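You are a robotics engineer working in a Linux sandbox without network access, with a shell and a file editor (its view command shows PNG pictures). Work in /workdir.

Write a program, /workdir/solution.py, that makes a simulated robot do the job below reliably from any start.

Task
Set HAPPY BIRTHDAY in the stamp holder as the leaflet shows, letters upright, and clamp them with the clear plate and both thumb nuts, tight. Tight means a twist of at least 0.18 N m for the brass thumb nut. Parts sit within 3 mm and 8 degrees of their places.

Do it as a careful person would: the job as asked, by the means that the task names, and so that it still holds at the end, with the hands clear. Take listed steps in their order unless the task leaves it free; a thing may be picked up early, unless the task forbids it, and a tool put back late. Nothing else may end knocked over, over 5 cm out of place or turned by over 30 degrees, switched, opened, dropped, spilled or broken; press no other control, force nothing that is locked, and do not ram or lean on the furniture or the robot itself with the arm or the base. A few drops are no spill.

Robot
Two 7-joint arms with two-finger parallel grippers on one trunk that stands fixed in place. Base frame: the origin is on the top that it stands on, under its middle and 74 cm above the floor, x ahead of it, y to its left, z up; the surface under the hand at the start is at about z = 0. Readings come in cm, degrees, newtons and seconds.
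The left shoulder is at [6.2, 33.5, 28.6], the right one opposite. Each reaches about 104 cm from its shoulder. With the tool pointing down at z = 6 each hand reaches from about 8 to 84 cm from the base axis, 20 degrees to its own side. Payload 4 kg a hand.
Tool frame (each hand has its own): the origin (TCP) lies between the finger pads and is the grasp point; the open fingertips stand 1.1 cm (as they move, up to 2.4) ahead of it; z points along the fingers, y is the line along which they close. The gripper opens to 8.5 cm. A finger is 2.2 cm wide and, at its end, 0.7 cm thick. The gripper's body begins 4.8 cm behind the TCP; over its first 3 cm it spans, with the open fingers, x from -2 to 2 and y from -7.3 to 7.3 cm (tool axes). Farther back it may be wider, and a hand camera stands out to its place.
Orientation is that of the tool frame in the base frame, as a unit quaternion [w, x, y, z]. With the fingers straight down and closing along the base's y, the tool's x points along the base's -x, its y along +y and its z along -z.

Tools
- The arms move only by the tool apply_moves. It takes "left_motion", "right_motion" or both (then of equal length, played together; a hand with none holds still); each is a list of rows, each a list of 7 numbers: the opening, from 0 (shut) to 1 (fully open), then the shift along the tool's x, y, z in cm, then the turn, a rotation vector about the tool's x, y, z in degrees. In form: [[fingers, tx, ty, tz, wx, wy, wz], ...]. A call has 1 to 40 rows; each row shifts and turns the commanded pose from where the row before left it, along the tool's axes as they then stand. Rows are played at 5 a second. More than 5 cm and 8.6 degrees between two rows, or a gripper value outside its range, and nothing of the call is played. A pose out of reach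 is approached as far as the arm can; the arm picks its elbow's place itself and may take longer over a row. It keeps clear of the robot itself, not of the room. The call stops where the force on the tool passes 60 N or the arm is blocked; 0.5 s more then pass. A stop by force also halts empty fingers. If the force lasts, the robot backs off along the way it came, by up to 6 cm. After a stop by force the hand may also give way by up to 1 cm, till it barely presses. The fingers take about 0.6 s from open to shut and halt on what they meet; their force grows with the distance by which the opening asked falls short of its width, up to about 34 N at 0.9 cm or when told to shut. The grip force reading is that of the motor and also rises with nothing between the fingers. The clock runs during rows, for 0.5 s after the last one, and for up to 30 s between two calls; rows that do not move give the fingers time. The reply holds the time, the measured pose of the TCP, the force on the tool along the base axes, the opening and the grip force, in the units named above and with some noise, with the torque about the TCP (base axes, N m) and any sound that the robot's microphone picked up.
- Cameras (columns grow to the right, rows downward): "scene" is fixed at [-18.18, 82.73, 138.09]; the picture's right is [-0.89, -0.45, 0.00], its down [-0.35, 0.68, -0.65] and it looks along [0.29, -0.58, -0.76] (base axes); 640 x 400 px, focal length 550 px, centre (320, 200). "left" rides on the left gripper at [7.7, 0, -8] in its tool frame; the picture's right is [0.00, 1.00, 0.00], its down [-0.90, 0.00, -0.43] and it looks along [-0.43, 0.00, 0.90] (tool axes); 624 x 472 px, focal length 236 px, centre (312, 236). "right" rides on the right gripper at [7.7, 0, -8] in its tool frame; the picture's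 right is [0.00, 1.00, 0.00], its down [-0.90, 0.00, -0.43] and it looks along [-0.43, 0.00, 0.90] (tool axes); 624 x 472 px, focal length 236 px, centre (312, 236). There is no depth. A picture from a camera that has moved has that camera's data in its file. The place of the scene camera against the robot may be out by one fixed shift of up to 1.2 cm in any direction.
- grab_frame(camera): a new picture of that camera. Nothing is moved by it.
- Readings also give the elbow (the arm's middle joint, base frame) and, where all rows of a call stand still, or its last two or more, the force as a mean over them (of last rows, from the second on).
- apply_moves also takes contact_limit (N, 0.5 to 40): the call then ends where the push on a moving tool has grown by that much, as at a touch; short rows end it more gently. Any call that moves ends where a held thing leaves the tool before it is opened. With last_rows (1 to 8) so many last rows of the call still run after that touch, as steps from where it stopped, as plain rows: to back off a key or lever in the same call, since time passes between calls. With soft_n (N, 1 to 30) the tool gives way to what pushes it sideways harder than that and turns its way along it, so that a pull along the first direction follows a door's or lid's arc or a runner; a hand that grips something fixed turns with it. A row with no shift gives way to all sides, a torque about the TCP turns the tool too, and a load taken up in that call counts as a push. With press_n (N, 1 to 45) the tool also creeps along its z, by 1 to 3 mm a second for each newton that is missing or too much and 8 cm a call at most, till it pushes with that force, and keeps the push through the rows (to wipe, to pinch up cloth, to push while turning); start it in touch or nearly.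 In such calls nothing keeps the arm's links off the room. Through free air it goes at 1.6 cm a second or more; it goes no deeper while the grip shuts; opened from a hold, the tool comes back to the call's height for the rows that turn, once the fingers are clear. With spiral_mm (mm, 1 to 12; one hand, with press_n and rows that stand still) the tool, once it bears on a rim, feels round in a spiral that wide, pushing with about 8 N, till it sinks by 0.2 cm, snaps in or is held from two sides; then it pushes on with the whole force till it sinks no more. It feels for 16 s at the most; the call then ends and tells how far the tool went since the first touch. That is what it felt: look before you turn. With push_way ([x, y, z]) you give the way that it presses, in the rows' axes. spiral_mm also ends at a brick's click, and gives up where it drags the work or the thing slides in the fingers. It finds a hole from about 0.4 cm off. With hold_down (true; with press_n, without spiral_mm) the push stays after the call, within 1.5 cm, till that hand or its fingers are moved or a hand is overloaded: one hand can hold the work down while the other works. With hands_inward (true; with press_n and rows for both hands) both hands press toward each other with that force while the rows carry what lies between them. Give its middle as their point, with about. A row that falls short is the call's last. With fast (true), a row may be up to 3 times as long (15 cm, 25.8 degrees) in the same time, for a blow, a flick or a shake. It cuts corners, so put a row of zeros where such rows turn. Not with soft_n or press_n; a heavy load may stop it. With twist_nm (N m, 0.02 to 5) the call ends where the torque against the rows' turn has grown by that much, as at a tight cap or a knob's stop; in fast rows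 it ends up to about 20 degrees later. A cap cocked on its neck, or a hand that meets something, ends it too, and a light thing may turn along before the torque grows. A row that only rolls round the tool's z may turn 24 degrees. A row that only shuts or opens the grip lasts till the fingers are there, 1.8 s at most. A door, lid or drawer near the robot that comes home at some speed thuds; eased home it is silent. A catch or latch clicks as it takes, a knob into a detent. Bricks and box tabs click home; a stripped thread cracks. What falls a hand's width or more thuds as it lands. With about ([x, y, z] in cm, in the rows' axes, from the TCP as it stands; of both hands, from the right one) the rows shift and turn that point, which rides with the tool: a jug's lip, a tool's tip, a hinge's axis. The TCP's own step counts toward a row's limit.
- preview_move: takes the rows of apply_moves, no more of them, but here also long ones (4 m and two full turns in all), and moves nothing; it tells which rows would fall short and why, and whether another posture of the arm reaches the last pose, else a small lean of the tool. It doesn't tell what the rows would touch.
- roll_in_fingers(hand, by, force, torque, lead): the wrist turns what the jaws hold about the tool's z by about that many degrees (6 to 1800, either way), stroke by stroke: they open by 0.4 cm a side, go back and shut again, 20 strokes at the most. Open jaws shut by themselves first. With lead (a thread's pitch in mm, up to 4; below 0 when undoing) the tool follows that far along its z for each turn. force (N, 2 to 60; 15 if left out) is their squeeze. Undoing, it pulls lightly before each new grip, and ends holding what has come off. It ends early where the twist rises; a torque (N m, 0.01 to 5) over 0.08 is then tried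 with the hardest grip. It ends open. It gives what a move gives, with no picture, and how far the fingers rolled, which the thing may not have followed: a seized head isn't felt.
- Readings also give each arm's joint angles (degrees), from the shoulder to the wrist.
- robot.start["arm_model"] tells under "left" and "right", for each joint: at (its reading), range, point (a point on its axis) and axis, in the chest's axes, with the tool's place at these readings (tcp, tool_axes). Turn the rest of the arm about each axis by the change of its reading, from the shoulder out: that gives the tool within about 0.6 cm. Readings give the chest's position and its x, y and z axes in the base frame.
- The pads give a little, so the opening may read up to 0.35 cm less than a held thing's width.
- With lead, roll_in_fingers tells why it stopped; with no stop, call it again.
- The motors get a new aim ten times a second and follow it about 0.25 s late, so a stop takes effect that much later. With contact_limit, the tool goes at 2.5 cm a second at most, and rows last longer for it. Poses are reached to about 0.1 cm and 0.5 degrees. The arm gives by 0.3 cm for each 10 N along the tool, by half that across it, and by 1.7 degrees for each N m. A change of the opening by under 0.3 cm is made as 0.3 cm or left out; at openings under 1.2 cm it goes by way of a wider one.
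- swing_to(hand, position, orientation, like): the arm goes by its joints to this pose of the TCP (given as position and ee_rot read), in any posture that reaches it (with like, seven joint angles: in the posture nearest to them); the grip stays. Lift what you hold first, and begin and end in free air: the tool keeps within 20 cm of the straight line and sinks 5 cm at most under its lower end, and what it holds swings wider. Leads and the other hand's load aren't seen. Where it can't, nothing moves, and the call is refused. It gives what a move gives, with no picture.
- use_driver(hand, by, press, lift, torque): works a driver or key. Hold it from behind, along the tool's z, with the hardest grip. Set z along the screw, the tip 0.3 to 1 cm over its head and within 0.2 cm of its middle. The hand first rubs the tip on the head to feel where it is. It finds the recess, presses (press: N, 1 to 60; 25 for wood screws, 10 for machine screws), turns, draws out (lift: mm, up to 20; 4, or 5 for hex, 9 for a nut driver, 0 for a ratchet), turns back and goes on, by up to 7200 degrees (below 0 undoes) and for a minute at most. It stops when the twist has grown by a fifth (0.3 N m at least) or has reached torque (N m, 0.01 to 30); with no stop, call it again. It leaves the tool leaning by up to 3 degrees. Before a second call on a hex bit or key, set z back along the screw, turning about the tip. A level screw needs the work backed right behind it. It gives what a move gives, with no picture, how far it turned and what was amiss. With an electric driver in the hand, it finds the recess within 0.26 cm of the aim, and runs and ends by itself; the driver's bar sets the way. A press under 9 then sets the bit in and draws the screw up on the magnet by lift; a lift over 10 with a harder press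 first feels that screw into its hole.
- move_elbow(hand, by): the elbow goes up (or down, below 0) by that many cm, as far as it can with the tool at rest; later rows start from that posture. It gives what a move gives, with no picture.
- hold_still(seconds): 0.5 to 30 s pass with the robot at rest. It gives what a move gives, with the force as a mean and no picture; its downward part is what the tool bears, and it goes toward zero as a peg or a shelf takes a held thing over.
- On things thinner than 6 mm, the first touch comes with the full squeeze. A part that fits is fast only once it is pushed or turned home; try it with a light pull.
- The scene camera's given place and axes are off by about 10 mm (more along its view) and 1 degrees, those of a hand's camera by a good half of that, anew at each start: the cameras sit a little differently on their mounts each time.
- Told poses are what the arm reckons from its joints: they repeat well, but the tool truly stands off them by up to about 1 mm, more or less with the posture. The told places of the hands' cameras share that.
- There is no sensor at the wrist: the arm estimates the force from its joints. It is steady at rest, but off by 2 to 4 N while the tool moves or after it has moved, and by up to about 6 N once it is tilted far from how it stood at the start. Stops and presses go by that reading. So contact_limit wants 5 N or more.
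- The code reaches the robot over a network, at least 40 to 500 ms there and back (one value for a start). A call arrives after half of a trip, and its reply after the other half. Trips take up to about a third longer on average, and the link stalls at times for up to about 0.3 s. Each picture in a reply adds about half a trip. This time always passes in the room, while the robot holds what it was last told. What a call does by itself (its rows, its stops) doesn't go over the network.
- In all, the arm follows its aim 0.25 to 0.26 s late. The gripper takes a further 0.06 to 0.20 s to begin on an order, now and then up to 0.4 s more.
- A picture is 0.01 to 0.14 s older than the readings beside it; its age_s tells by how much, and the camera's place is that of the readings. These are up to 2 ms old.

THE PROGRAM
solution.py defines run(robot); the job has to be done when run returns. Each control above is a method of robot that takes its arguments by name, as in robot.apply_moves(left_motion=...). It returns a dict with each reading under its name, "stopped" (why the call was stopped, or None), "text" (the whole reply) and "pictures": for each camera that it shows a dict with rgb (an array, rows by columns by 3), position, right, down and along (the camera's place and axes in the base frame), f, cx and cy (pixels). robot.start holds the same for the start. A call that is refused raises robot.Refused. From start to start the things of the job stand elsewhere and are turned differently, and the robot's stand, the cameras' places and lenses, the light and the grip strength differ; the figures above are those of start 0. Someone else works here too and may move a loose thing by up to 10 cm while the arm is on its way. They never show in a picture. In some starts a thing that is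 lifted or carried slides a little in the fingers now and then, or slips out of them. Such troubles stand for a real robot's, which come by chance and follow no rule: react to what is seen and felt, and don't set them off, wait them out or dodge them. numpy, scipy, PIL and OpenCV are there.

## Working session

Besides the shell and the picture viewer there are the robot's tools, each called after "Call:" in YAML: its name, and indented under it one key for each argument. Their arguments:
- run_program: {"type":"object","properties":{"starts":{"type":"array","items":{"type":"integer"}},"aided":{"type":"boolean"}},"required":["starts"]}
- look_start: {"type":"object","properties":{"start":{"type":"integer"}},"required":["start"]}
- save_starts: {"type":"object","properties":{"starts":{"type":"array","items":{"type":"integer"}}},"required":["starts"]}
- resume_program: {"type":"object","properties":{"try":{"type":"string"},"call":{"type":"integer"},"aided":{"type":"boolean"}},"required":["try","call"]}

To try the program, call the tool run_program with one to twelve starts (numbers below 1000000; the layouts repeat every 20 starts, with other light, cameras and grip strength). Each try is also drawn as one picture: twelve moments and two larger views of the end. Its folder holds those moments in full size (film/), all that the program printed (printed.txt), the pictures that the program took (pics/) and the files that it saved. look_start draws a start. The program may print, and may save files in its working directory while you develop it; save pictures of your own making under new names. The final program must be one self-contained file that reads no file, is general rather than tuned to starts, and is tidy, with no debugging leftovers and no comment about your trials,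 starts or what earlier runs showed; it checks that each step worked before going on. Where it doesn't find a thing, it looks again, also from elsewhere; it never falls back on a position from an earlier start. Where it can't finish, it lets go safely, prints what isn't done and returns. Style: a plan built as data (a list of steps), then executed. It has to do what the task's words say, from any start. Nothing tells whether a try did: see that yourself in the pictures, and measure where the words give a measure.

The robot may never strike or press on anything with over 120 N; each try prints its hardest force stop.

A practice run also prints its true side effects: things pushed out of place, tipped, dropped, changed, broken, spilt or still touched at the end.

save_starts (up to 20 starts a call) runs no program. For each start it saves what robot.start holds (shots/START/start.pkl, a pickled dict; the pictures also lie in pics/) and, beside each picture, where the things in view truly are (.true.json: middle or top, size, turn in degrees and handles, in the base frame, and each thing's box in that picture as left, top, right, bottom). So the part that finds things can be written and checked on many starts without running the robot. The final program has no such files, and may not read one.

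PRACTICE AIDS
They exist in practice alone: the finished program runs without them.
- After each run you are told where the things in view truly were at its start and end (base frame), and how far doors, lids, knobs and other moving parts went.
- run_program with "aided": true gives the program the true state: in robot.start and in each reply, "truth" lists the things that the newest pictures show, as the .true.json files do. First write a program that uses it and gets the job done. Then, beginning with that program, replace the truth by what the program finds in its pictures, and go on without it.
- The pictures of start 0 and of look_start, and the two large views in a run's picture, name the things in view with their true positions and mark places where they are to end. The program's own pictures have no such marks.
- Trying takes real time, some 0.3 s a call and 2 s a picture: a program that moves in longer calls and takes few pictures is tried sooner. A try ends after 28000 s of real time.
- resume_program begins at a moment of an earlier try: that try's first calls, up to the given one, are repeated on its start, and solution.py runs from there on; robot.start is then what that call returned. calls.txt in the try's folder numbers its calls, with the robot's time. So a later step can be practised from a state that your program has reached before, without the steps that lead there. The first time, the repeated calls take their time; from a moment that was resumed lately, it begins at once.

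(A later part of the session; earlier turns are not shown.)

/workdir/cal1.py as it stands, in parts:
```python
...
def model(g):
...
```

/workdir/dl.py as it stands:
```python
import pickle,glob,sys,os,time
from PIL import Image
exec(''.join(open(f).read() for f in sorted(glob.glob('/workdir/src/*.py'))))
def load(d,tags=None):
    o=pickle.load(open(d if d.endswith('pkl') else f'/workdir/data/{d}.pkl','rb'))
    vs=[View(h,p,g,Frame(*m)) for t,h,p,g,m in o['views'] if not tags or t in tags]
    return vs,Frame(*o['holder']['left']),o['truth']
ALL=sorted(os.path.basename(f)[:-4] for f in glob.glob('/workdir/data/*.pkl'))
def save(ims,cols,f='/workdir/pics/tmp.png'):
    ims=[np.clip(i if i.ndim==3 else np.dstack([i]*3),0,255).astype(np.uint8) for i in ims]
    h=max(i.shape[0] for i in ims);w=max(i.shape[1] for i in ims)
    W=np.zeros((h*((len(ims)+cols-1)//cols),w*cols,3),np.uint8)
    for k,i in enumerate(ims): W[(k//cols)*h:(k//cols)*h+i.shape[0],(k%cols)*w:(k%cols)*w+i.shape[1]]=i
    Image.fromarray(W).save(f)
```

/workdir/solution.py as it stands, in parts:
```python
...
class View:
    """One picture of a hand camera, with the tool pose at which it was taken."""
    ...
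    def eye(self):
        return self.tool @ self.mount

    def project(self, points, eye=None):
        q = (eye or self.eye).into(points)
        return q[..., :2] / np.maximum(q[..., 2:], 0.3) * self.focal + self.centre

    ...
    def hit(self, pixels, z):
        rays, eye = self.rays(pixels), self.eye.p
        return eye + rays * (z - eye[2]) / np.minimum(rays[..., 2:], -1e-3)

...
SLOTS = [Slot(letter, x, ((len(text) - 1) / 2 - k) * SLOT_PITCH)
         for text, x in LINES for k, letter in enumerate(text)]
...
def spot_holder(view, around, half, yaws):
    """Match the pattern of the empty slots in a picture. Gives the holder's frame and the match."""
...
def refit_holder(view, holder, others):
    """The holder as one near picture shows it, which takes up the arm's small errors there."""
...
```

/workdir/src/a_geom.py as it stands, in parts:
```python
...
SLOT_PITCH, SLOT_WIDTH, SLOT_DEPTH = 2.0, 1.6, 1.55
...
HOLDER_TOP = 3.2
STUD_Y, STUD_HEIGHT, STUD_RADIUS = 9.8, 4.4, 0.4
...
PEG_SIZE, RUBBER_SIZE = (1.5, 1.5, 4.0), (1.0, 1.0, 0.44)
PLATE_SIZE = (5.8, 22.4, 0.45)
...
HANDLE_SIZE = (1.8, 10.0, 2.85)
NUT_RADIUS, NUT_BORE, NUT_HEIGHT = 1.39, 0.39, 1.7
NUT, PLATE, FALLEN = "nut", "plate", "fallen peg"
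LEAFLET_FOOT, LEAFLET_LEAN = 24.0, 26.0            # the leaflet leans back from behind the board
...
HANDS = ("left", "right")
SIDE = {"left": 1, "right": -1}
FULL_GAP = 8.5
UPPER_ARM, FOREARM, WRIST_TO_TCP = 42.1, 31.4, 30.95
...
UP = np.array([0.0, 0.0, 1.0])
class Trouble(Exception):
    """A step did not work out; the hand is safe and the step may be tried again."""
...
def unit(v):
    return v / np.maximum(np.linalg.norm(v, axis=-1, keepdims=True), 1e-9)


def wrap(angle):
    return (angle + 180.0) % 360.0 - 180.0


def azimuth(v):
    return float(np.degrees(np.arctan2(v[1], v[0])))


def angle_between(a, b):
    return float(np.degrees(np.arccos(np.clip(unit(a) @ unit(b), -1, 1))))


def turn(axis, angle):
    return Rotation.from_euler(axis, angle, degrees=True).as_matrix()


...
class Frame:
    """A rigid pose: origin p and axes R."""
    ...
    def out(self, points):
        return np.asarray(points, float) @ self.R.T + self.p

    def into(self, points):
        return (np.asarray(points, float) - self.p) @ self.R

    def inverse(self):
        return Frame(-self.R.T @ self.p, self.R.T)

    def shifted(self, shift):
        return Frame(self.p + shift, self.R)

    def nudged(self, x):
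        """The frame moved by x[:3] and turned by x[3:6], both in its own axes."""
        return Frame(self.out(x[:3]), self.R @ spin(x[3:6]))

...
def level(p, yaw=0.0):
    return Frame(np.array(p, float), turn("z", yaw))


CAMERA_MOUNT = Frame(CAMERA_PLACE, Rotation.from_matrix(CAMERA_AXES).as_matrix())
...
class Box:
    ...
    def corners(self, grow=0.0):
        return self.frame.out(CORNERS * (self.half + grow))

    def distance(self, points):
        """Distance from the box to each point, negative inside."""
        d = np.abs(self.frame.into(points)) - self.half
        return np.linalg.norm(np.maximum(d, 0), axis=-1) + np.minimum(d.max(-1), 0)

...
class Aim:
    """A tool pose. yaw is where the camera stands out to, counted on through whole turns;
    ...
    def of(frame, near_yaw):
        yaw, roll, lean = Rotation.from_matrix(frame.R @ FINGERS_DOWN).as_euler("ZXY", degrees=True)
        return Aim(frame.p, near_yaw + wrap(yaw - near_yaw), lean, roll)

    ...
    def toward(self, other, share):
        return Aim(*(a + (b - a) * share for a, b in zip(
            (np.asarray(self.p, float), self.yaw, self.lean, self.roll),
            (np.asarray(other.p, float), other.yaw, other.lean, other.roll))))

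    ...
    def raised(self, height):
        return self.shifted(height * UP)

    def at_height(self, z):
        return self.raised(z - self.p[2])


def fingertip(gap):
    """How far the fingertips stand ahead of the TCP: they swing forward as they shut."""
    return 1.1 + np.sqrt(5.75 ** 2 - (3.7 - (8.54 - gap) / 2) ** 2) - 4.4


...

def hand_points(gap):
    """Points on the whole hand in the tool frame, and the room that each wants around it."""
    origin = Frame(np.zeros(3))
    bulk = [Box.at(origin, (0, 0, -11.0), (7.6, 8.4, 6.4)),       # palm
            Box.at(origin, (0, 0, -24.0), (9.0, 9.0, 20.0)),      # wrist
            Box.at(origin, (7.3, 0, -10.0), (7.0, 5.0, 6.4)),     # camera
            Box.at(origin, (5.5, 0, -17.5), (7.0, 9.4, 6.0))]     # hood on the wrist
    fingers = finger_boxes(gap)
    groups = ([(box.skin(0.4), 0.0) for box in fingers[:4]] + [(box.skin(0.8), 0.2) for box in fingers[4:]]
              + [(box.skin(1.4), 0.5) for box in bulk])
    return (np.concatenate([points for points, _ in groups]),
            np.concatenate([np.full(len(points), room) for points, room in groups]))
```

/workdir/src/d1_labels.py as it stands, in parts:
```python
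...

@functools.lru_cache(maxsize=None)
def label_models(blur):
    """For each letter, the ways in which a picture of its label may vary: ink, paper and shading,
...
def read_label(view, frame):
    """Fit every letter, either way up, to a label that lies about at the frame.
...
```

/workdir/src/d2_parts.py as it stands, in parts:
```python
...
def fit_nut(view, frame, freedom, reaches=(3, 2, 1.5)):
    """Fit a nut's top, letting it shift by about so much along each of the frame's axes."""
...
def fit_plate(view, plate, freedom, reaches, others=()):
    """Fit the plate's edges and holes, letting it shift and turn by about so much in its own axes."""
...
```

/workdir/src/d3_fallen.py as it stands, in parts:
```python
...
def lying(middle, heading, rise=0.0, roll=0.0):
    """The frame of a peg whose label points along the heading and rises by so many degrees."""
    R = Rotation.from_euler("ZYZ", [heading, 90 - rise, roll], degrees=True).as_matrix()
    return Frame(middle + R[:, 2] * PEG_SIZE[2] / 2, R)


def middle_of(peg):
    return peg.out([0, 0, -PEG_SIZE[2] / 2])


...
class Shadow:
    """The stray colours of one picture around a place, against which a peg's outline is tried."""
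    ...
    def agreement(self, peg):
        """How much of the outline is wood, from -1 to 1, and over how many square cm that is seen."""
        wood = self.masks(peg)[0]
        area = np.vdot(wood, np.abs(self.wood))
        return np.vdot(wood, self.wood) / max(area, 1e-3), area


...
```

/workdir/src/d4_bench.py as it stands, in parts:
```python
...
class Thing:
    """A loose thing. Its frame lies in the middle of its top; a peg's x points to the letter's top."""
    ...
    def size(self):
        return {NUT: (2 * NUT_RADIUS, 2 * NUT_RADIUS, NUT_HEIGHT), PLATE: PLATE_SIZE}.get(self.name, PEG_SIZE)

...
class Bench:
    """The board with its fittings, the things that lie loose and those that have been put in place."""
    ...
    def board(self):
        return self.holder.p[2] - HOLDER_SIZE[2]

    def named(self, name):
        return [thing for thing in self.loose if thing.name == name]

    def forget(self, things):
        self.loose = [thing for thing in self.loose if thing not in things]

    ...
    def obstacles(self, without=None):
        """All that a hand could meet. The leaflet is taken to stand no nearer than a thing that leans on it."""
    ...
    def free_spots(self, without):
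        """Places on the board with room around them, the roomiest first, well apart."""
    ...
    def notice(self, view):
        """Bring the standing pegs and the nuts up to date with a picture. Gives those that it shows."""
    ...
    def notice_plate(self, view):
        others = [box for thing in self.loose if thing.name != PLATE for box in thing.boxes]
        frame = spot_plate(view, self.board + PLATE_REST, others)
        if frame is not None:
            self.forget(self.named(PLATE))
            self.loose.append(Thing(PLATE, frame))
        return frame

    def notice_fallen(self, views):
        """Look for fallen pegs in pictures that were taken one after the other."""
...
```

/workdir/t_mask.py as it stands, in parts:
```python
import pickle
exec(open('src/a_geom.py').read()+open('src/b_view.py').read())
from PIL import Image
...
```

```bash
cd /workdir && python3 - <<'E'
s=open('src/a_geom.py').read()
s=s.replace("def hand_points(gap):","@functools.lru_cache(maxsize=None)\ndef hand_points(gap):")
s=s.replace('''    def shifted(self, shift):
        return replace(self, p=''','''    def differs(self, other, shift, angle):
        turned = np.abs([self.yaw - other.yaw, self.lean - other.lean, self.roll - other.roll]).max()
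        return np.linalg.norm(self.p - other.p) > shift or turned > angle

    def shifted(self, shift):
        return replace(self, p=''')
s=s.replace('''    def distance(self, points):''','''    @functools.cached_property
    def top(self):
        return self.corners()[:, 2].max()

    def distance(self, points):''')
open('src/a_geom.py','w').write(s)
E
cat > src/e_arm.py <<'E'


# ---------------------------------------------------------------- the arms

class Arms:
    """Both arms: where they are told to be, and the calls that move them."""

    def __init__(self, robot):
        self.robot, self.reply = robot, robot.start
        self.model = robot.start["arm_model"]
        self.opening = {hand: self.gap(hand) for hand in HANDS}
        self.mount = {hand: CAMERA_MOUNT for hand in HANDS}
        self.shoulder = {hand: np.add(robot.start["chest position"], self.model[hand]["point"][1]) for hand in HANDS}
        self.sense = {hand: np.sign([self.model[hand]["axis"][k][2] for k in (0, 6)]) for hand in HANDS}
        self.aim = {hand: self.here(hand) for hand in HANDS}

    def tool(self, hand):
        w, x, y, z = self.reply[hand + "_ee_rot"]
        return Frame(np.array(self.reply[hand + "_position"], float), Rotation.from_quat([x, y, z, w]).as_matrix())

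    def here(self, hand):
        """The measured pose; the last joint settles the yaw's number of whole turns."""
        tool, joints = self.tool(hand), self.reply[hand + "_joint angles"]
        return Aim.of(tool, azimuth(self.reach(hand, tool)) + self.sense[hand][1] * joints[6])

    def gap(self, hand):
        return self.reply[hand + "_finger_gap"]

    def reach(self, hand, tool):
        """From the shoulder to the wrist."""
        return tool.p - WRIST_TO_TCP * tool.R[:, 2] - self.shoulder[hand]

    def aim_for(self, hand, tool):
        """A tool frame as the aim that twists the wrist least."""
        return Aim.of(tool, azimuth(self.reach(hand, tool)) + 25 * SIDE[hand])

    def look(self, hand):
        return View(hand, self.robot.grab_frame(camera=hand)["pictures"][hand], self.gap(hand), self.mount[hand])

    def strain(self, hand, aim):
        """How near a pose brings the arm to its limits, with the elbow up: 0 is at ease, 1 is at an end.
        A twist that would swing the elbow outward, over the bench's edge, is allowed less."""
        tool = aim.frame
        reach = self.reach(hand, tool)
        length = np.linalg.norm(reach)
        if not 24.8 < length < 72.0:
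            return 9.0
        along = (length ** 2 + UPPER_ARM ** 2 - FOREARM ** 2) / (2 * length)
        elbow = unit(reach) * along + unit(UP - unit(reach) * unit(reach)[2]) * np.sqrt(UPPER_ARM ** 2 - along ** 2)
        forearm = reach - elbow
        bend = angle_between(forearm, tool.R[:, 2])
        plain = aim.yaw - azimuth(reach)
        twist = SIDE[hand] * (plain + wrap(azimuth(tool.R.T @ forearm * (1, -1, 1)) * -1 - plain))
        return max(0.0, (twist - 105) / 60, (-twist - 90) / 35, (bend - 95) / 20, (30 - bend) / 22,
                   (29 - length) / 4.2, (length - 66) / 6)

    def rows(self, hand, path, stride, swing):
        """The rows that lead through the poses of a path."""
        rows, opening = [], float(np.clip(self.opening[hand] / FULL_GAP, 0, 1))
        trail = [self.aim[hand], *steps_along([self.aim[hand], *path], stride, swing)]
        for before, after in zip(trail, trail[1:]):
            step = before.frame.inverse() @ after.frame
            rows.append([opening, *step.p.tolist(), *Rotation.from_matrix(step.R).as_rotvec(degrees=True).tolist()])
        return rows, trail[1:]

    def can_follow(self, hand, path):
        try:
            reply = self.robot.preview_move(**{hand + "_motion": self.rows(hand, path, 40.0, 60.0)[0]})
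        except self.robot.Refused:
            return False
        return "fall short" not in reply["text"]

    def note(self, hand, reply, goal=None):
        """Take in a reply, and tell whether the goal was reached. The commanded pose is
        only known by reckoning, so it is drawn toward the measured one."""
        self.reply = reply
        here = self.aim[hand] = self.here(hand)
        if goal is None or reply["stopped"] or here.differs(goal, 0.7, 2.5):
            return False
        self.aim[hand] = goal.toward(here, np.clip(np.linalg.norm(here.p - goal.p) / 0.2, 0.3, 1.0))
        return True

    def move(self, hand, *path, gap=None, stride=4.8, swing=8.3, **options):
        """Follow a path. Tells whether the hand got to its end."""
        if gap is not None:
            self.opening[hand] = gap
        rows, trail = self.rows(hand, path, stride, swing)
        for k in range(0, len(rows), 40):
            reply = self.robot.apply_moves(**{hand + "_motion": rows[k:k + 40]}, **options)
            if not self.note(hand, reply, trail[k:k + 40][-1]):
                return False
        return True

    def go(self, hand, *path, **options):
        """Follow a path through free air."""
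        if not self.move(hand, *path, **options):
            raise Trouble(f"the {hand} hand did not get where it was sent: {self.reply['stopped'] or 'it fell short'}")

    def grip(self, hand, gap):
        self.opening[hand] = gap
        self.reply = self.robot.apply_moves(**{hand + "_motion": [[gap / FULL_GAP, 0, 0, 0, 0, 0, 0]]})
        return self.gap(hand)

    def feel(self, hand):
        """Press straight down lightly and feel round in a small spiral for the way in."""
        rows = [[self.opening[hand] / FULL_GAP, 0, 0, 0, 0, 0, 0]] * 3
        down = (-self.tool(hand).R[2]).tolist()
        self.note(hand, self.robot.apply_moves(**{hand + "_motion": rows}, press_n=8, spiral_mm=3, push_way=down))

    def screw(self, hand, torque):
        """Turn what is between the fingers down its thread. Tells whether the torque was reached."""
        self.note(hand, self.robot.roll_in_fingers(hand=hand, by=1800, lead=THREAD_LEAD, torque=torque))
        self.opening[hand] = self.gap(hand)
        return "rose to the torque" in self.reply["text"]

    def straighten(self, hand):
        """Bring the elbow back on top and the joints to the middle of their ranges. The tool is high up."""
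        tool, joints = self.tool(hand), self.reply[hand + "_joint angles"]
        reach = unit(self.reach(hand, tool))
        elbow = np.array(self.reply[hand + "_elbow"]) - self.shoulder[hand]
        if angle_between(elbow - reach * (elbow @ reach), UP - reach * reach[2]) < 20 and abs(joints[2]) < 60:
            return
        first, last = self.sense[hand] * (azimuth(reach), self.aim[hand].yaw - azimuth(reach))
        try:
            self.note(hand, self.robot.swing_to(
                hand=hand, position=self.reply[hand + "_position"], orientation=self.reply[hand + "_ee_rot"],
                like=[float(first), 15.0, 0.0, joints[3], 0.0, joints[5], float(last)]))
        except self.robot.Refused:
            pass


def steps_along(path, stride, swing):
    """Poses along a path, after its first one, no farther apart than a stride and a swing."""
    for last, goal in zip(path, path[1:]):
        angle = np.hypot(goal.yaw - last.yaw, goal.lean - last.lean) + abs(goal.roll - last.roll)
        count = int(max(1, np.ceil(np.linalg.norm(goal.p - last.p) / stride), np.ceil(angle / swing)))
        yield from (last.toward(goal, (k + 1) / count) for k in range(count))
E
sed -i 's/twist = SIDE\[hand\] \* (plain + wrap(azimuth(tool.R.T @ forearm \* (1, -1, 1)) \* -1 - plain))/twist = SIDE[hand] * (plain + wrap(azimuth(tool.R.T @ forearm) - plain))/' src/e_arm.py
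sed -i 's/^NUT, PLATE, FALLEN/THREAD_LEAD, SNUG, TIGHT = 1.25, 0.08, 0.3        # mm, and N m with a margin over the 0.18 asked for\nNUT, PLATE, FALLEN/' src/a_geom.py
cat > src/f_plan.py <<'E'


# ---------------------------------------------------------------- choosing grasps and routes

TRAVEL_HEIGHT, MOST_STRAIN, MOST_TILT, LEAST_ROOM = 14.0, 0.85, 61.0, 0.08


@dataclass(frozen=True, eq=False)
class Way:
    """How a thing is to be carried: the hand, its hold, and its poses at both ends."""
    thing: Thing
    hand: str
    held: Frame
    width: float
    gap: float
    pick: Aim
    cost: float
    goal: Frame = None
    place: Aim = None


def holds(thing):
    """The ways to pinch a thing, in its own frame: the line along which the fingers close, the point between
    the pads, its width there, how much wider they open, the hand's leans and the pads' sideways shifts."""
    x, y, z = np.eye(3)
    if thing.name == PLATE:
        return [(x, (HANDLE_SIZE[2] - 1.4) * z, HANDLE_SIZE[0], 1.6, (0,), (0,))]
    if thing.name == NUT:
        return [(turn("z", a)[0], -0.5 * z, 2 * NUT_RADIUS, 1.2, (0, -10, 10, -20, 20), (0,)) for a in range(0, 180, 30)]
    if thing.name != FALLEN:
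        return [(line, -0.9 * z, PEG_SIZE[0], play, (0, -10, 10, -20, 20), (0, 0.3, -0.3))
                for line in (x, y) for play in (1.1, 0.6)]
    leans = (0, -15, 15, -30, 30, -45, -55, -60)
    return ([(line, -depth * z, PEG_SIZE[0], play, leans, (0,))
             for line in (x, y) for depth in (1.5, 0.8, 2.3) for play in (1.1, 0.6)]
            + [(z, -PEG_SIZE[2] / 2 * z, PEG_SIZE[2], 1.3, leans[:3], (0,))])


def room(aim, gap, boxes):
    """The least distance between the hand and the boxes, up to 1 cm."""
    points, wanted = hand_points(round(gap, 1))
    points, least = aim.frame.out(points), 1.0
    for box in boxes:
        if box.distance(aim.p) < 14 or box.top > 12 or abs(aim.lean) > 25:
            low = points[:, 2] < box.top + 1.5
            least = min(least, np.min(box.distance(points[low]) - wanted[low], initial=1.0))
    return least


class Planner:
    def __init__(self, arms, bench):
        self.arms, self.bench, self.shunned = arms, bench, []

    def effort(self, hand, aim):
        """What a pose costs the arm; infinite where it is out of bounds."""
        strain, across = self.arms.strain(hand, aim), -SIDE[hand] * self.bench.holder.into(aim.p)[1]
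        if strain > MOST_STRAIN or across > 18:
            return np.inf
        failures = sum(hand == other and not aim.differs(failed, 0.8, 6) for other, failed in self.shunned)
        return strain + 0.004 * abs(aim.lean) + 0.01 * max(across, 0) + 0.7 * failures

    def picks(self, thing):
        ways = []
        for line, point, width, play, leans, shifts in holds(thing):
            line, point = thing.frame.R @ line, thing.frame.out(point)
            if abs(line[2]) > 0.75:
                continue
            down, floor = unit(line * line[2] - UP), self.bench.floor(point, slots=False)
            for sign, lean, shift, lift in itertools.product((1, -1), leans, shifts, (0, 0.35)):
                R = np.column_stack([np.cross(sign * line, down), sign * line, down]) @ turn("y", -lean)
                tool = Frame(point, R).nudged(np.r_[shift, 0, 0.85 - fingertip(width), 0, 0, 0])
                tips = tool.out([(s * 1.1, 0, fingertip(width)) for s in (1, -1)])
                tool = tool.shifted((max(0.0, floor + 0.25 - tips[:, 2].min()) + lift) * UP)
                for hand in HANDS if thing.name == FALLEN or not lift else ():
                    aim = self.arms.aim_for(hand, tool)
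                    cost = self.effort(hand, aim) + 0.1 * abs(shift) + 0.6 * lift + 0.3 * (play < 1) + 0.3 * (width > 3)
                    if cost < np.inf:
                        ways.append(Way(thing, hand, tool.inverse() @ thing.frame, width, width + play, aim, cost))
        return ways

    def best(self, picks, goals, known=None):
        """The cheapest way from one of the picks to one of the goal frames that leaves the hand room, or None."""
        options, known = [], {} if known is None else known
        for way, goal in itertools.product(picks, goals):
            if goal.R[2] @ way.held.R[2] < -np.cos(np.radians(MOST_TILT)):
                place = self.arms.aim_for(way.hand, goal @ way.held.inverse())
                cost = way.cost + self.effort(way.hand, place) + abs(place.yaw - way.pick.yaw) / 2000
                if cost < np.inf and abs(place.roll) < 15:
                    options.append((cost, way, goal, place))
        chosen, boxes = None, self.bench.obstacles(picks[0].thing) if picks else []
        for cost, way, goal, place in sorted(options, key=lambda option: option[0]):
            if chosen and cost >= chosen.cost:
                break
            if way not in known:
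                known[way] = room(way.pick, way.gap, boxes)
            rooms = np.array([known[way], room(place, way.gap, boxes) if known[way] > LEAST_ROOM else 0.0])
            cost += 2 * np.maximum(0.42 - rooms, 0).sum()
            if rooms.min() > LEAST_ROOM and (not chosen or cost < chosen.cost):
                chosen = replace(way, cost=cost, goal=goal, place=place)
        return chosen

    def aside(self, picks, poses, good=lambda way: True):
        """A way to one of the free spots; poses(spot) gives the frames that the thing may take there."""
        if not picks:
            return None
        thing, known = picks[0].thing, {}

        def merit(entry):
            spot, clear = entry
            ease = min(self.effort(hand, self.arms.aim_for(hand, Aim(spot + 5 * UP, -90 * SIDE[hand]).frame))
                       for hand in HANDS)
            return ease - 0.2 * min(clear, 5) + 0.01 * np.linalg.norm(spot - thing.frame.p)

        for spot, _ in sorted(self.bench.free_spots(thing), key=merit)[:10]:
            for goals in poses(spot):
                way = self.best(picks, goals, known)
                if way and good(way):
                    return way
        return None

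    def upright(self, picks, yaws):
        height = picks[0].thing.size[2] if picks else 0
        return self.aside(picks, lambda spot: [[level(spot + height * UP, self.bench.holder.yaw + yaw) for yaw in yaws]])

    def laid_down(self, picks):
        """A way to lay a fallen peg where it can be taken at a slant and stood up."""
        def poses(spot):
            return [[lying(spot + PEG_SIZE[0] / 2 * UP, heading, 0, roll) for roll in range(0, 360, 90)]
                    for heading in self.bench.holder.yaw + np.array([90, -90, 120, -120, 60, -60, 180, 0])]

        def good(way):
            before, way.thing.frame = way.thing.frame, way.goal
            spot = middle_of(way.goal) - PEG_SIZE[0] / 2 * UP
            after = self.best(self.picks(way.thing), [level(spot + PEG_SIZE[2] * UP, a) for a in range(0, 360, 45)])
            way.thing.frame = before
            return after is not None and after.cost < 1.5

        return self.aside(picks, poses, good)

    def route(self, hand, start, goal, without=None):
        """A path that rises, crosses over all that stands on the board, and comes down to the goal."""
        tall = [box for box in self.bench.obstacles(without) if box.top > 12]
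        up, over = (aim.at_height(max(aim.p[2], TRAVEL_HEIGHT)) for aim in (start, goal))
        detour = [Aim(self.bench.holder.out([12, np.clip(self.bench.holder.into(aim.p)[1], -38, 38), 0]), aim.yaw)
                  .at_height(max(aim.p[2], TRAVEL_HEIGHT + 3)) for aim in (up, over)]
        allowed = max(MOST_STRAIN, self.arms.strain(hand, start), self.arms.strain(hand, up)) + 0.1
        direct = all(self.arms.strain(hand, aim) < allowed and room(aim, 4.0, tall) > 0.5
                     for aim in steps_along([up, over], 4.0, 15.0))
        return [up] * (2 if up.p[2] > start.p[2] + 0.5 else 0) + ([] if direct else detour) + [over, over, goal]
E
cat > src/g_job.py <<'E'


# ---------------------------------------------------------------- the job

class Job:
    """The steps of the job. Each raises Trouble when it did not work out, and may then be tried again."""

    def __init__(self, robot):
        self.arms = Arms(robot)
        self.bench = self.planner = None
        self.holder = {}           # the holder as each arm reckons it
        self.load = None           # the way of the thing that is in a hand
        self.parked = set()
        self.set = {}              # slot or stud -> the thing that is in place there

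    # ---- moving about

    def travel(self, hand, goal, gap=None, without=None):
        self.park(HANDS[hand == "left"])
        self.parked.discard(hand)
        pace = {} if self.load else dict(stride=8.0, swing=15.0, fast=True)
        self.arms.go(hand, *self.planner.route(hand, self.arms.aim[hand], goal, without), goal, gap=gap, **pace)

    def rest_pose(self, hand):
        return Aim(self.bench.holder.out([13, SIDE[hand] * 40, 24]), -SIDE[hand] * 60)

    def park(self, hand):
        if hand not in self.parked:
            path = self.planner.route(hand, self.arms.aim[hand], self.rest_pose(hand))
            self.arms.go(hand, *path, stride=8.0, swing=15.0, fast=True)
            self.arms.straighten(hand)
            self.parked.add(hand)

    def look(self, hand):
        view = self.arms.look(hand)
        return view, self.bench.notice(view)

    def look_from(self, hand, aim):
        """A picture from a pose, or None if the arm can't go there."""
        if self.planner.effort(hand, aim) == np.inf or room(aim, FULL_GAP, self.bench.obstacles()) < 0.5:
            return None
        if not self.arms.can_follow(hand, self.planner.route(hand, self.arms.aim[hand], aim)):
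            return None
        self.travel(hand, aim, gap=FULL_GAP)
        return self.look(hand)[0]

    # ---- finding things

    def find_holder(self):
        arms, pace = self.arms, dict(stride=8.0, swing=15.0, fast=True)
        arms.go("right", Aim(np.array([38.0, -32.0, 28.0]), 60.0), **pace)
        arms.straighten("right")
        for place, yaw in (((35, 2, 26), -150), ((35, 12, 28), -90), ((30, -4, 30), -130)):
            aim = Aim(np.array(place, float), yaw)
            arms.go("left", aim, aim, **pace)
            holder, score = spot_holder(arms.look("left"), (28, 0, HOLDER_TOP), (14, 20), np.arange(-40, 41, 4.0))
            if score > 0.5:
                self.bench = Bench(holder)
                self.planner = Planner(arms, self.bench)
                return
        raise Trouble("the holder is not in sight")

    def calibrate(self, hand):
        """Look at the holder from all round, to learn how the camera truly sits on the hand."""
        arms, holder, side = self.arms, self.bench.holder, SIDE[hand]
        outward, views = azimuth(holder.p - arms.shoulder[hand]), []
        for twist, lean, height, back in ((-80, 0, 12, 3), (-30, 18, 14, -2), (30, -22, 11, 3), (90, 0, 11, 3),
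                                          (-40, 0, 9.5, 0)):
            aims = [Aim(holder.p + height * UP - back * turn("z", outward + side * twist)[:, 0],
                        outward + side * twist, tilt) for tilt in (lean, -lean, 0)]
            aim = next((aim for aim in aims if arms.strain(hand, aim) < 0.6), None)
            if aim is not None and arms.can_follow(hand, [aim]):
                self.travel(hand, aim, gap=FULL_GAP)
                views.append(arms.look(hand))
        arms.mount[hand], self.holder[hand] = calibrate(views, holder)
        self.bench.holder = self.holder[hand]

    def survey(self, hand, x=12.0, ys=(4, 13, 22, 31, 40), twist=-90.0):
        """Look over one half of the board."""
        views = []
        for y in ys:
            p = self.bench.holder.out([x, SIDE[hand] * y, 13.0])
            outward = azimuth(p - self.arms.shoulder[hand])
            view = self.look_from(hand, Aim(p, outward + np.clip(SIDE[hand] * twist - outward, -95, 95)))
            if view is not None:
                views.append(view)
                if not self.bench.named(PLATE) and PLATE not in self.set:
                    self.bench.notice_plate(view)
        self.bench.notice_fallen(views)

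    def find(self, name):
        """The loose things of a name. If none is known, look again from elsewhere, and stand up fallen pegs."""
        rounds = [(12.0, (2, 12, 22, 32, 41), -90.0), (18.0, (44, 33, 22, 11, 0), 90.0), (2.0, (0, 11, 22, 33, 44), 0.0)]
        searches = [(hand, *stops) for stops in rounds for hand in sorted(HANDS, key=lambda h: h in self.parked)]
        for _ in range(len(searches) + 8):
            if self.bench.named(name):
                return self.bench.named(name)
            if name in LETTERS and self.bench.named(FALLEN):
                self.stand_up(self.bench.named(FALLEN)[0])
            elif searches:
                self.survey(*searches.pop(0))
        raise Trouble(f"no {name} is in sight")

    def inspect(self, place):
        """Look at a place from near and from several sides. Gives the fallen peg that lies there, or None."""
        hand = min(HANDS, key=lambda hand: np.linalg.norm(place - self.arms.shoulder[hand]))
        outward, views = azimuth(place - self.arms.shoulder[hand]), []
        for twist in (-85, 10, 105):
            yaw = outward + SIDE[hand] * twist
            ahead, left = turn("z", yaw)[:, :2].T
            shifts = [(0, 0), (-4, 0), (0, 5), (0, -5), (-4, 5), (-4, -5), (-8, 0), (-12, 0), (0, 9), (0, -9)]
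            for forth, aside in shifts:
                view = self.look_from(hand, Aim((place + forth * ahead + aside * left) * (1, 1, 0) + 11 * UP, yaw))
                if view is not None:
                    views.append(view)
                    break
        self.bench.forget([peg for peg in self.bench.named(FALLEN) if np.linalg.norm(middle_of(peg.frame) - place) < 3])
        self.bench.notice_fallen(views)
        near = [peg for peg in self.bench.named(FALLEN) if np.linalg.norm(middle_of(peg.frame) - place) < 3]
        return near[0] if near else None

    # ---- carrying

    def hover(self, aim):
        return aim.raised(3.4 + 0.07 * max(aim.lean, 0))

    def take(self, way):
        """Go to a thing, make sure that it is still there, grip it and lift it."""
        if way is None:
            raise Trouble("no grasp leaves the hand enough room")
        arms, hand, thing, planner = self.arms, way.hand, way.thing, self.planner
        self.park(HANDS[hand == "left"])
        there = planner.route(hand, arms.aim[hand], self.hover(way.pick), thing)
        onward = planner.route(hand, way.pick, way.place, thing)
        planner.shunned += [(hand, way.pick), (hand, way.place)]
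        if not arms.can_follow(hand, [*there, way.pick, *onward]):
            raise Trouble("the arm can't follow the planned path")
        self.travel(hand, self.hover(way.pick), gap=way.gap, without=thing)
        if not self.still_there(thing, *self.look(hand)):
            self.bench.forget([thing])
            raise Trouble(f"the {thing.name} is no longer where it was seen")
        aim = Aim.of(thing.frame @ way.held.inverse(), way.pick.yaw)
        if aim.differs(way.pick, 0.7, 8) or room(aim, way.gap, self.bench.obstacles(thing)) < 0:
            raise Trouble(f"the {thing.name} or its neighbours have been moved")
        if not arms.move(hand, aim.at_height(arms.aim[hand].p[2]), aim, stride=1.0, contact_limit=9):
            raise Trouble(f"the fingers met something on the way down to the {thing.name}")
        offset = arms.tool(hand).into(aim.p) * (1, 0, 1)
        self.bench.forget([thing])
        self.set = {place: other for place, other in self.set.items() if other is not thing}
        if abs(arms.grip(hand, 0.0) - way.width) > 0.3:
            arms.grip(hand, way.gap)
            raise Trouble(f"the fingers did not close on the {thing.name}")
        self.load = replace(way, held=way.held.shifted(offset))
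        arms.go(hand, aim.raised(2.0), stride=1.0, contact_limit=20)
        del planner.shunned[-2:]

    def still_there(self, thing, view, shown):
        if thing.name == FALLEN:
            share, area = Shadow(view, self.bench, middle_of(thing.frame)).agreement(thing.frame)
            return share > 0.4 or area < 1.0
        if thing.name == PLATE:
            frame, share = fit_plate(view, thing.frame, (0.3, 0.3, 0.001, 0.001, 0.001, 2), (6, 4, 2, 1.5),
                                     self.bench.standing(thing))
            thing.frame = frame
            return share > 0.6
        return thing in shown

    def bring(self, goal, height):
        """Carry the load to some height over its goal, and see there how it sits in the fingers."""
        way = self.load
        self.travel(way.hand, self.aim_at(goal).raised(height))
        view = self.arms.look(way.hand)
        if abs(self.arms.gap(way.hand) - way.width) > 0.3:
            raise Trouble(f"the {way.thing.name} has slipped out of the fingers")
        self.load = replace(way, held=refit_held(view, way))
        return view

    def aim_at(self, goal):
        return Aim.of(goal @ self.load.held.inverse(), self.load.place.yaw)

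    def lower(self, aim, slowly):
        """Go down to a pose, slowly over the last stretch, until the load bears. Gives the height that is left."""
        hand = self.load.hand
        path = [aim.at_height(self.arms.aim[hand].p[2]), *(aim.raised(h) for h in np.arange(slowly, -0.3, -0.25))]
        self.arms.move(hand, *path, stride=0.8, contact_limit=7)
        return self.arms.tool(hand).p[2] - aim.p[2]

    def seat(self, aim, depth):
        """Lower the load into or onto its place, feeling for the way if it catches. Tells whether it is home."""
        hand = self.load.hand
        for yaw in (0.0, 0.7, -0.7):
            if self.lower(replace(aim, yaw=aim.yaw + yaw), depth + 0.25) > 0.4:
                self.arms.feel(hand)
            if self.arms.tool(hand).p[2] - aim.p[2] < 0.4:
                return True
            self.arms.go(hand, self.arms.aim[hand].at_height(aim.p[2] + depth + 1.2), stride=1.0)
        return False

    def release(self):
        """Open the fingers and draw them up."""
        way, self.load = self.load, None
        self.arms.grip(way.hand, way.gap)
        aim = self.arms.aim[way.hand]
        self.arms.go(way.hand, aim.raised(1.0), aim.raised(2.0), self.hover(aim), stride=2.0)

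    def put_down(self):
        """Put the load down at its goal on the open board, and look how it stands."""
        way = self.load
        self.bring(way.goal, 3.0)
        if self.lower(self.aim_at(way.goal), 0.75) > 1.0:
            raise Trouble(f"the {way.thing.name} met something on its way down")
        self.release()
        if way.goal.tilt > 45 or way.thing.name == PLATE:
            self.bench.loose.append(Thing(way.thing.name, way.goal))
        elif not any(np.linalg.norm(t.frame.p - way.goal.p) < 1.5 for t in self.look(way.hand)[1] if t):
            self.inspect(middle_of(way.goal))

    def set_aside(self, thing):
        """Move a peg to a free spot and turn it so that it can be taken by its front and back."""
        self.take(self.planner.upright(self.planner.picks(thing), (0, 25, -25, 50, -50)))
        self.put_down()

    def stand_up(self, peg):
        """One move toward standing a fallen peg up: if it leans or is hemmed in, it is first laid down in the open."""
        peg = self.inspect(middle_of(peg.frame))
        if peg is not None:
            picks = self.planner.picks(peg)
            way = self.planner.upright(picks, range(0, 360, 30)) if abs(peg.frame.tilt - 90) < 0.1 else None
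            self.take(way or self.planner.laid_down(picks))
            self.put_down()

    def recover(self):
        """After trouble: put down what is still held, and get the hand clear."""
        way = self.load
        if way is not None and abs(self.arms.gap(way.hand) - way.width) < 0.3:
            picks = [replace(way, pick=self.arms.aim[way.hand].at_height(TRAVEL_HEIGHT))]
            way.thing.frame = picks[0].pick.frame @ way.held
            back = replace(way, goal=way.pick.frame @ way.held, place=way.pick)
            standing = way.thing.name not in (PLATE, FALLEN)
            self.load = (self.planner.upright(picks, range(0, 360, 30)) if standing else None) or back
            self.put_down()
        self.load = None

    # ---- the letters

    def in_holder(self, hand, x, y, z, yaw=0.0):
        return self.holder[hand] @ level([x, y, z], yaw)

    def follow_holder(self, view):
        """Measure the holder anew, since it has a little play and the arm's errors vary with its posture."""
        load = Thing(self.load.thing.name, view.tool @ self.load.held).boxes if self.load else []
        things = [box for thing in self.bench.placed + self.bench.loose for box in thing.boxes]
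        holder = refit_holder(view, self.holder[view.hand], things + load)
        if holder is not None:
            self.bench.holder = self.holder[view.hand] = holder

    def seated(self, hand, slot, yaw=0.0):
        return self.in_holder(hand, slot.x, slot.y, PEG_SIZE[2] - SLOT_DEPTH, yaw)

    def way_to_slot(self, slot):
        for _ in range(3):
            pegs = self.find(slot.letter)
            goals = [self.seated("left", slot, yaw) for yaw in ((0, 180) if slot.letter in SYMMETRIC else (0,))]
            ways = [way for way in (self.planner.best(self.planner.picks(peg), goals) for peg in pegs) if way]
            if ways and min(way.cost for way in ways) < 2.0:
                return min(ways, key=lambda way: way.cost)
            self.set_aside(pegs[0])
        raise Trouble(f"no grasp brings the {slot.letter} into its slot")

    def set_letter(self, slot):
        if slot not in self.set:
            way = self.way_to_slot(slot)
            self.take(way)
            yaw = 180.0 * (abs(wrap(way.goal.yaw - self.bench.holder.yaw)) > 90)
            self.follow_holder(self.bring(self.seated(way.hand, slot, yaw), 4.6))
            goal = self.seated(way.hand, slot, yaw)
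            if not self.seat(self.aim_at(goal), SLOT_DEPTH - RUBBER_SIZE[2]):
                raise Trouble(f"the {slot.letter} does not go into its slot")
            self.place(slot, Thing(slot.letter, goal))
            self.release()
            if self.letter_fault(self.arms.look(way.hand), slot) is None:
                return
        self.mend_letter(slot)

    def place(self, where, thing):
        self.set[where] = thing
        self.bench.placed = list(self.set.values())

    def letter_fault(self, view, slot):
        """What is wrong in a slot, going by a picture: None, "missing", "wrong" or "proud"."""
        self.follow_holder(view)
        home = self.seated(view.hand, slot)
        readings = [read_label(view, home.shifted(height * UP)) for height in (0, 0.5, 1.0)]
        letter, frame, misfit = min(readings, key=lambda reading: reading[2])
        turned = abs(wrap(frame.yaw - home.yaw))
        if misfit > 0.45:
            return "missing"
        if letter != slot.letter or (min(turned, 180 - turned) if letter in SYMMETRIC else turned) > 8:
            return "wrong"
        return "proud" if np.linalg.norm(view.hit(view.project(frame.p), home.p[2]) - home.p) > 0.17 else None

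    def mend_letter(self, slot):
        """Look into a slot from near. A peg that stands proud is pressed home, a wrong one is taken out."""
        hand = HANDS[int(slot.y < 0)]
        home = self.seated(hand, slot)
        over = Aim(home.p + 5.0 * UP, self.bench.holder.yaw - 90 * SIDE[hand])
        self.travel(hand, over, gap=FULL_GAP / 2)
        fault = self.letter_fault(self.arms.look(hand), slot)
        if fault == "proud":
            self.arms.grip(hand, 0.0)
            self.arms.move(hand, over.at_height(home.p[2] + fingertip(0.0) - 0.2), stride=0.25, contact_limit=10)
            self.arms.go(hand, over, stride=2.0)
            self.arms.grip(hand, FULL_GAP / 2)
            fault = self.letter_fault(self.arms.look(hand), slot)
        if fault is not None:
            del self.set[slot]
            self.bench.placed = list(self.set.values())
            for peg in self.look(hand)[1]:
                if peg and np.linalg.norm(peg.frame.p - home.p) < 1.0:
                    self.set_aside(peg)
            raise Trouble(f"the peg in the slot for {slot.letter} was {fault}")

    # ---- the plate and the nuts

    def plate_home(self, hand, yaw=0.0):
        return self.in_holder(hand, 0, 0, PEG_SIZE[2] - SLOT_DEPTH + PLATE_SIZE[2], yaw)

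    def lay_plate(self):
        plate = self.find(PLATE)[0]
        way = self.planner.best(self.planner.picks(plate), [self.plate_home("left", yaw) for yaw in (0, 180)])
        self.take(way)
        yaw = 180.0 * (abs(wrap(way.goal.yaw - self.bench.holder.yaw)) > 90)
        self.bring(plate.frame, 3.0)
        held = self.load.held
        self.follow_holder(self.bring(self.plate_home(way.hand, yaw), 3.2))
        goal = self.plate_home(way.hand, yaw)
        if not self.seat(self.aim_at(goal), STUD_HEIGHT - PEG_SIZE[2] + SLOT_DEPTH):
            raise Trouble("the plate does not go over the studs")
        self.place(PLATE, Thing(PLATE, goal))
        self.release()

    def on_stud(self, hand, stud, bottom, yaw=0.0):
        return self.in_holder(hand, 0, stud, bottom + NUT_HEIGHT, yaw)

    def start_nut(self, stud):
        """Put a nut over a stud, down to where the thread takes."""
        bottom = STUD_HEIGHT - NUT_SLIP
        goals = [self.on_stud("left", stud, bottom, yaw) for yaw in range(0, 360, 30)]
        ways = [self.planner.best(self.planner.picks(nut), goals) for nut in self.find(NUT)]
        way = min((way for way in ways if way), key=lambda way: way.cost, default=None)
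        self.take(way)
        yaw = way.goal.yaw - self.bench.holder.yaw
        self.follow_holder(self.bring(self.on_stud(way.hand, stud, bottom, yaw), 2.5))
        goal = self.on_stud(way.hand, stud, bottom, yaw)
        if not self.seat(self.aim_at(goal), NUT_SLIP):
            raise Trouble("the nut does not go over the stud")
        self.place(stud, Thing(NUT, goal))
        self.release()

    def measure_nut(self, hand, stud):
        """Go over a stud and see how high its nut's top is."""
        nut = self.set[stud]
        over = Aim(nut.frame.p * (1, 1, 0) + 13.5 * UP, azimuth(nut.frame.p - self.arms.shoulder[hand]))
        self.travel(hand, over, gap=2 * NUT_RADIUS + 1.4)
        view = self.arms.look(hand)
        self.follow_holder(view)
        fits = [fit_nut(view, self.on_stud(hand, stud, bottom), (0.05, 0.05, 0.5))
                for bottom in np.arange(STUD_HEIGHT - 1.5, STUD_HEIGHT + 0.1, 0.3)]
        frame, share = max(fits, key=lambda fit: fit[1])
        if share < 0.55:
            del self.set[stud]
            self.bench.placed = list(self.set.values())
            raise Trouble("there is no nut on the stud")
        nut.frame = frame
        return replace(over, p=frame.p + (fingertip(2 * NUT_RADIUS) - 1.25) * UP)

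    def turn_nut(self, stud, torque):
        """Turn a nut until it takes the torque, and see that it then sits on the plate."""
        if stud not in self.set:
            self.start_nut(stud)
        hand = HANDS[int(stud < 0)]
        for _ in range(5):
            self.arms.go(hand, self.measure_nut(hand, stud), stride=0.8, contact_limit=9)
            reached = self.arms.screw(hand, torque)
            self.arms.go(hand, self.arms.aim[hand].raised(3.0), stride=1.5)
            if reached:
                self.measure_nut(hand, stud)
                if self.set[stud].frame.p[2] - NUT_HEIGHT - self.plate_home(hand).p[2] < 0.3:
                    return
        raise Trouble("the nut does not come down on the plate")

    def withdraw(self):
        for hand in HANDS:
            self.park(hand)


# ---------------------------------------------------------------- the plan

@dataclass(frozen=True)
class Step:
    title: str
    action: object
    arguments: tuple = ()
    tries: int = 6


PLAN = [
    Step("find the holder", Job.find_holder, tries=2),
    *[step for hand in HANDS for step in (
        Step(f"set the {hand} camera right", Job.calibrate, (hand,), tries=3),
        Step(f"look over the {hand} half of the board", Job.survey, (hand,), tries=3))],
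    *[Step(f"set letter {k + 1}, {slot.letter}", Job.set_letter, (slot,)) for k, slot in enumerate(SLOTS)],
    Step("lay the plate over the studs", Job.lay_plate),
    *[Step(f"{title} the {side} nut", Job.turn_nut, (stud, torque))
      for title, torque in (("run down", SNUG), ("tighten", TIGHT))
      for side, stud in (("left", STUD_Y), ("right", -STUD_Y))],
    Step("take the hands clear", Job.withdraw, tries=2)]


def attempt(robot, title, action, *arguments):
    try:
        action(*arguments)
    except (Trouble, robot.Refused) as trouble:
        print(f"{title}: {trouble}")
        return False
    return True


def run(robot):
    job = Job(robot)
    for number, step in enumerate(PLAN):
        for _ in range(step.tries):
            if attempt(robot, step.title, step.action, job, *step.arguments):
                break
            any(attempt(robot, "getting clear", job.recover) for _ in range(3))
        else:
            if job.bench is not None:
                attempt(robot, "taking the hands clear", job.withdraw)
            print("Not done:", "; ".join(later.title for later in PLAN[number:]))
            return
    print("HAPPY BIRTHDAY is set and clamped.")
E
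sed -i 's/^THREAD_LEAD, SNUG/NUT_SLIP = 0.8                                     # how far a nut slides over a stud before the thread takes\nTHREAD_LEAD, SNUG/' src/a_geom.py
cat >> src/d4_bench.py <<'E'


def refit_held(view, way):
    """How a thing sits in the fingers, which fix all but its shift between the pads and its swing."""
    frame, name = view.tool @ way.held, way.thing.name
    if name == NUT:
        fitted, share = fit_nut(view, frame, (0.2, 0.2, 0.02))
        return view.tool.inverse() @ fitted if share > 0.6 else way.held
    if name == PLATE:
        fitted, share = fit_plate(view, frame, (0.05, 0.3, 0.03, 0.3, 0.01, 0.3), (5, 3, 2, 1.5))
        return view.tool.inverse() @ fitted if share > 0.6 else way.held
    return way.held
E
cat > build.sh <<'E'
#!/bin/bash
cd /workdir; cat src/*.py $@ > solution.py; python3 -c "import solution"
E
chmod +x build.sh; ./build.sh && wc -l solution.py
```

```text
1734 solution.py
```

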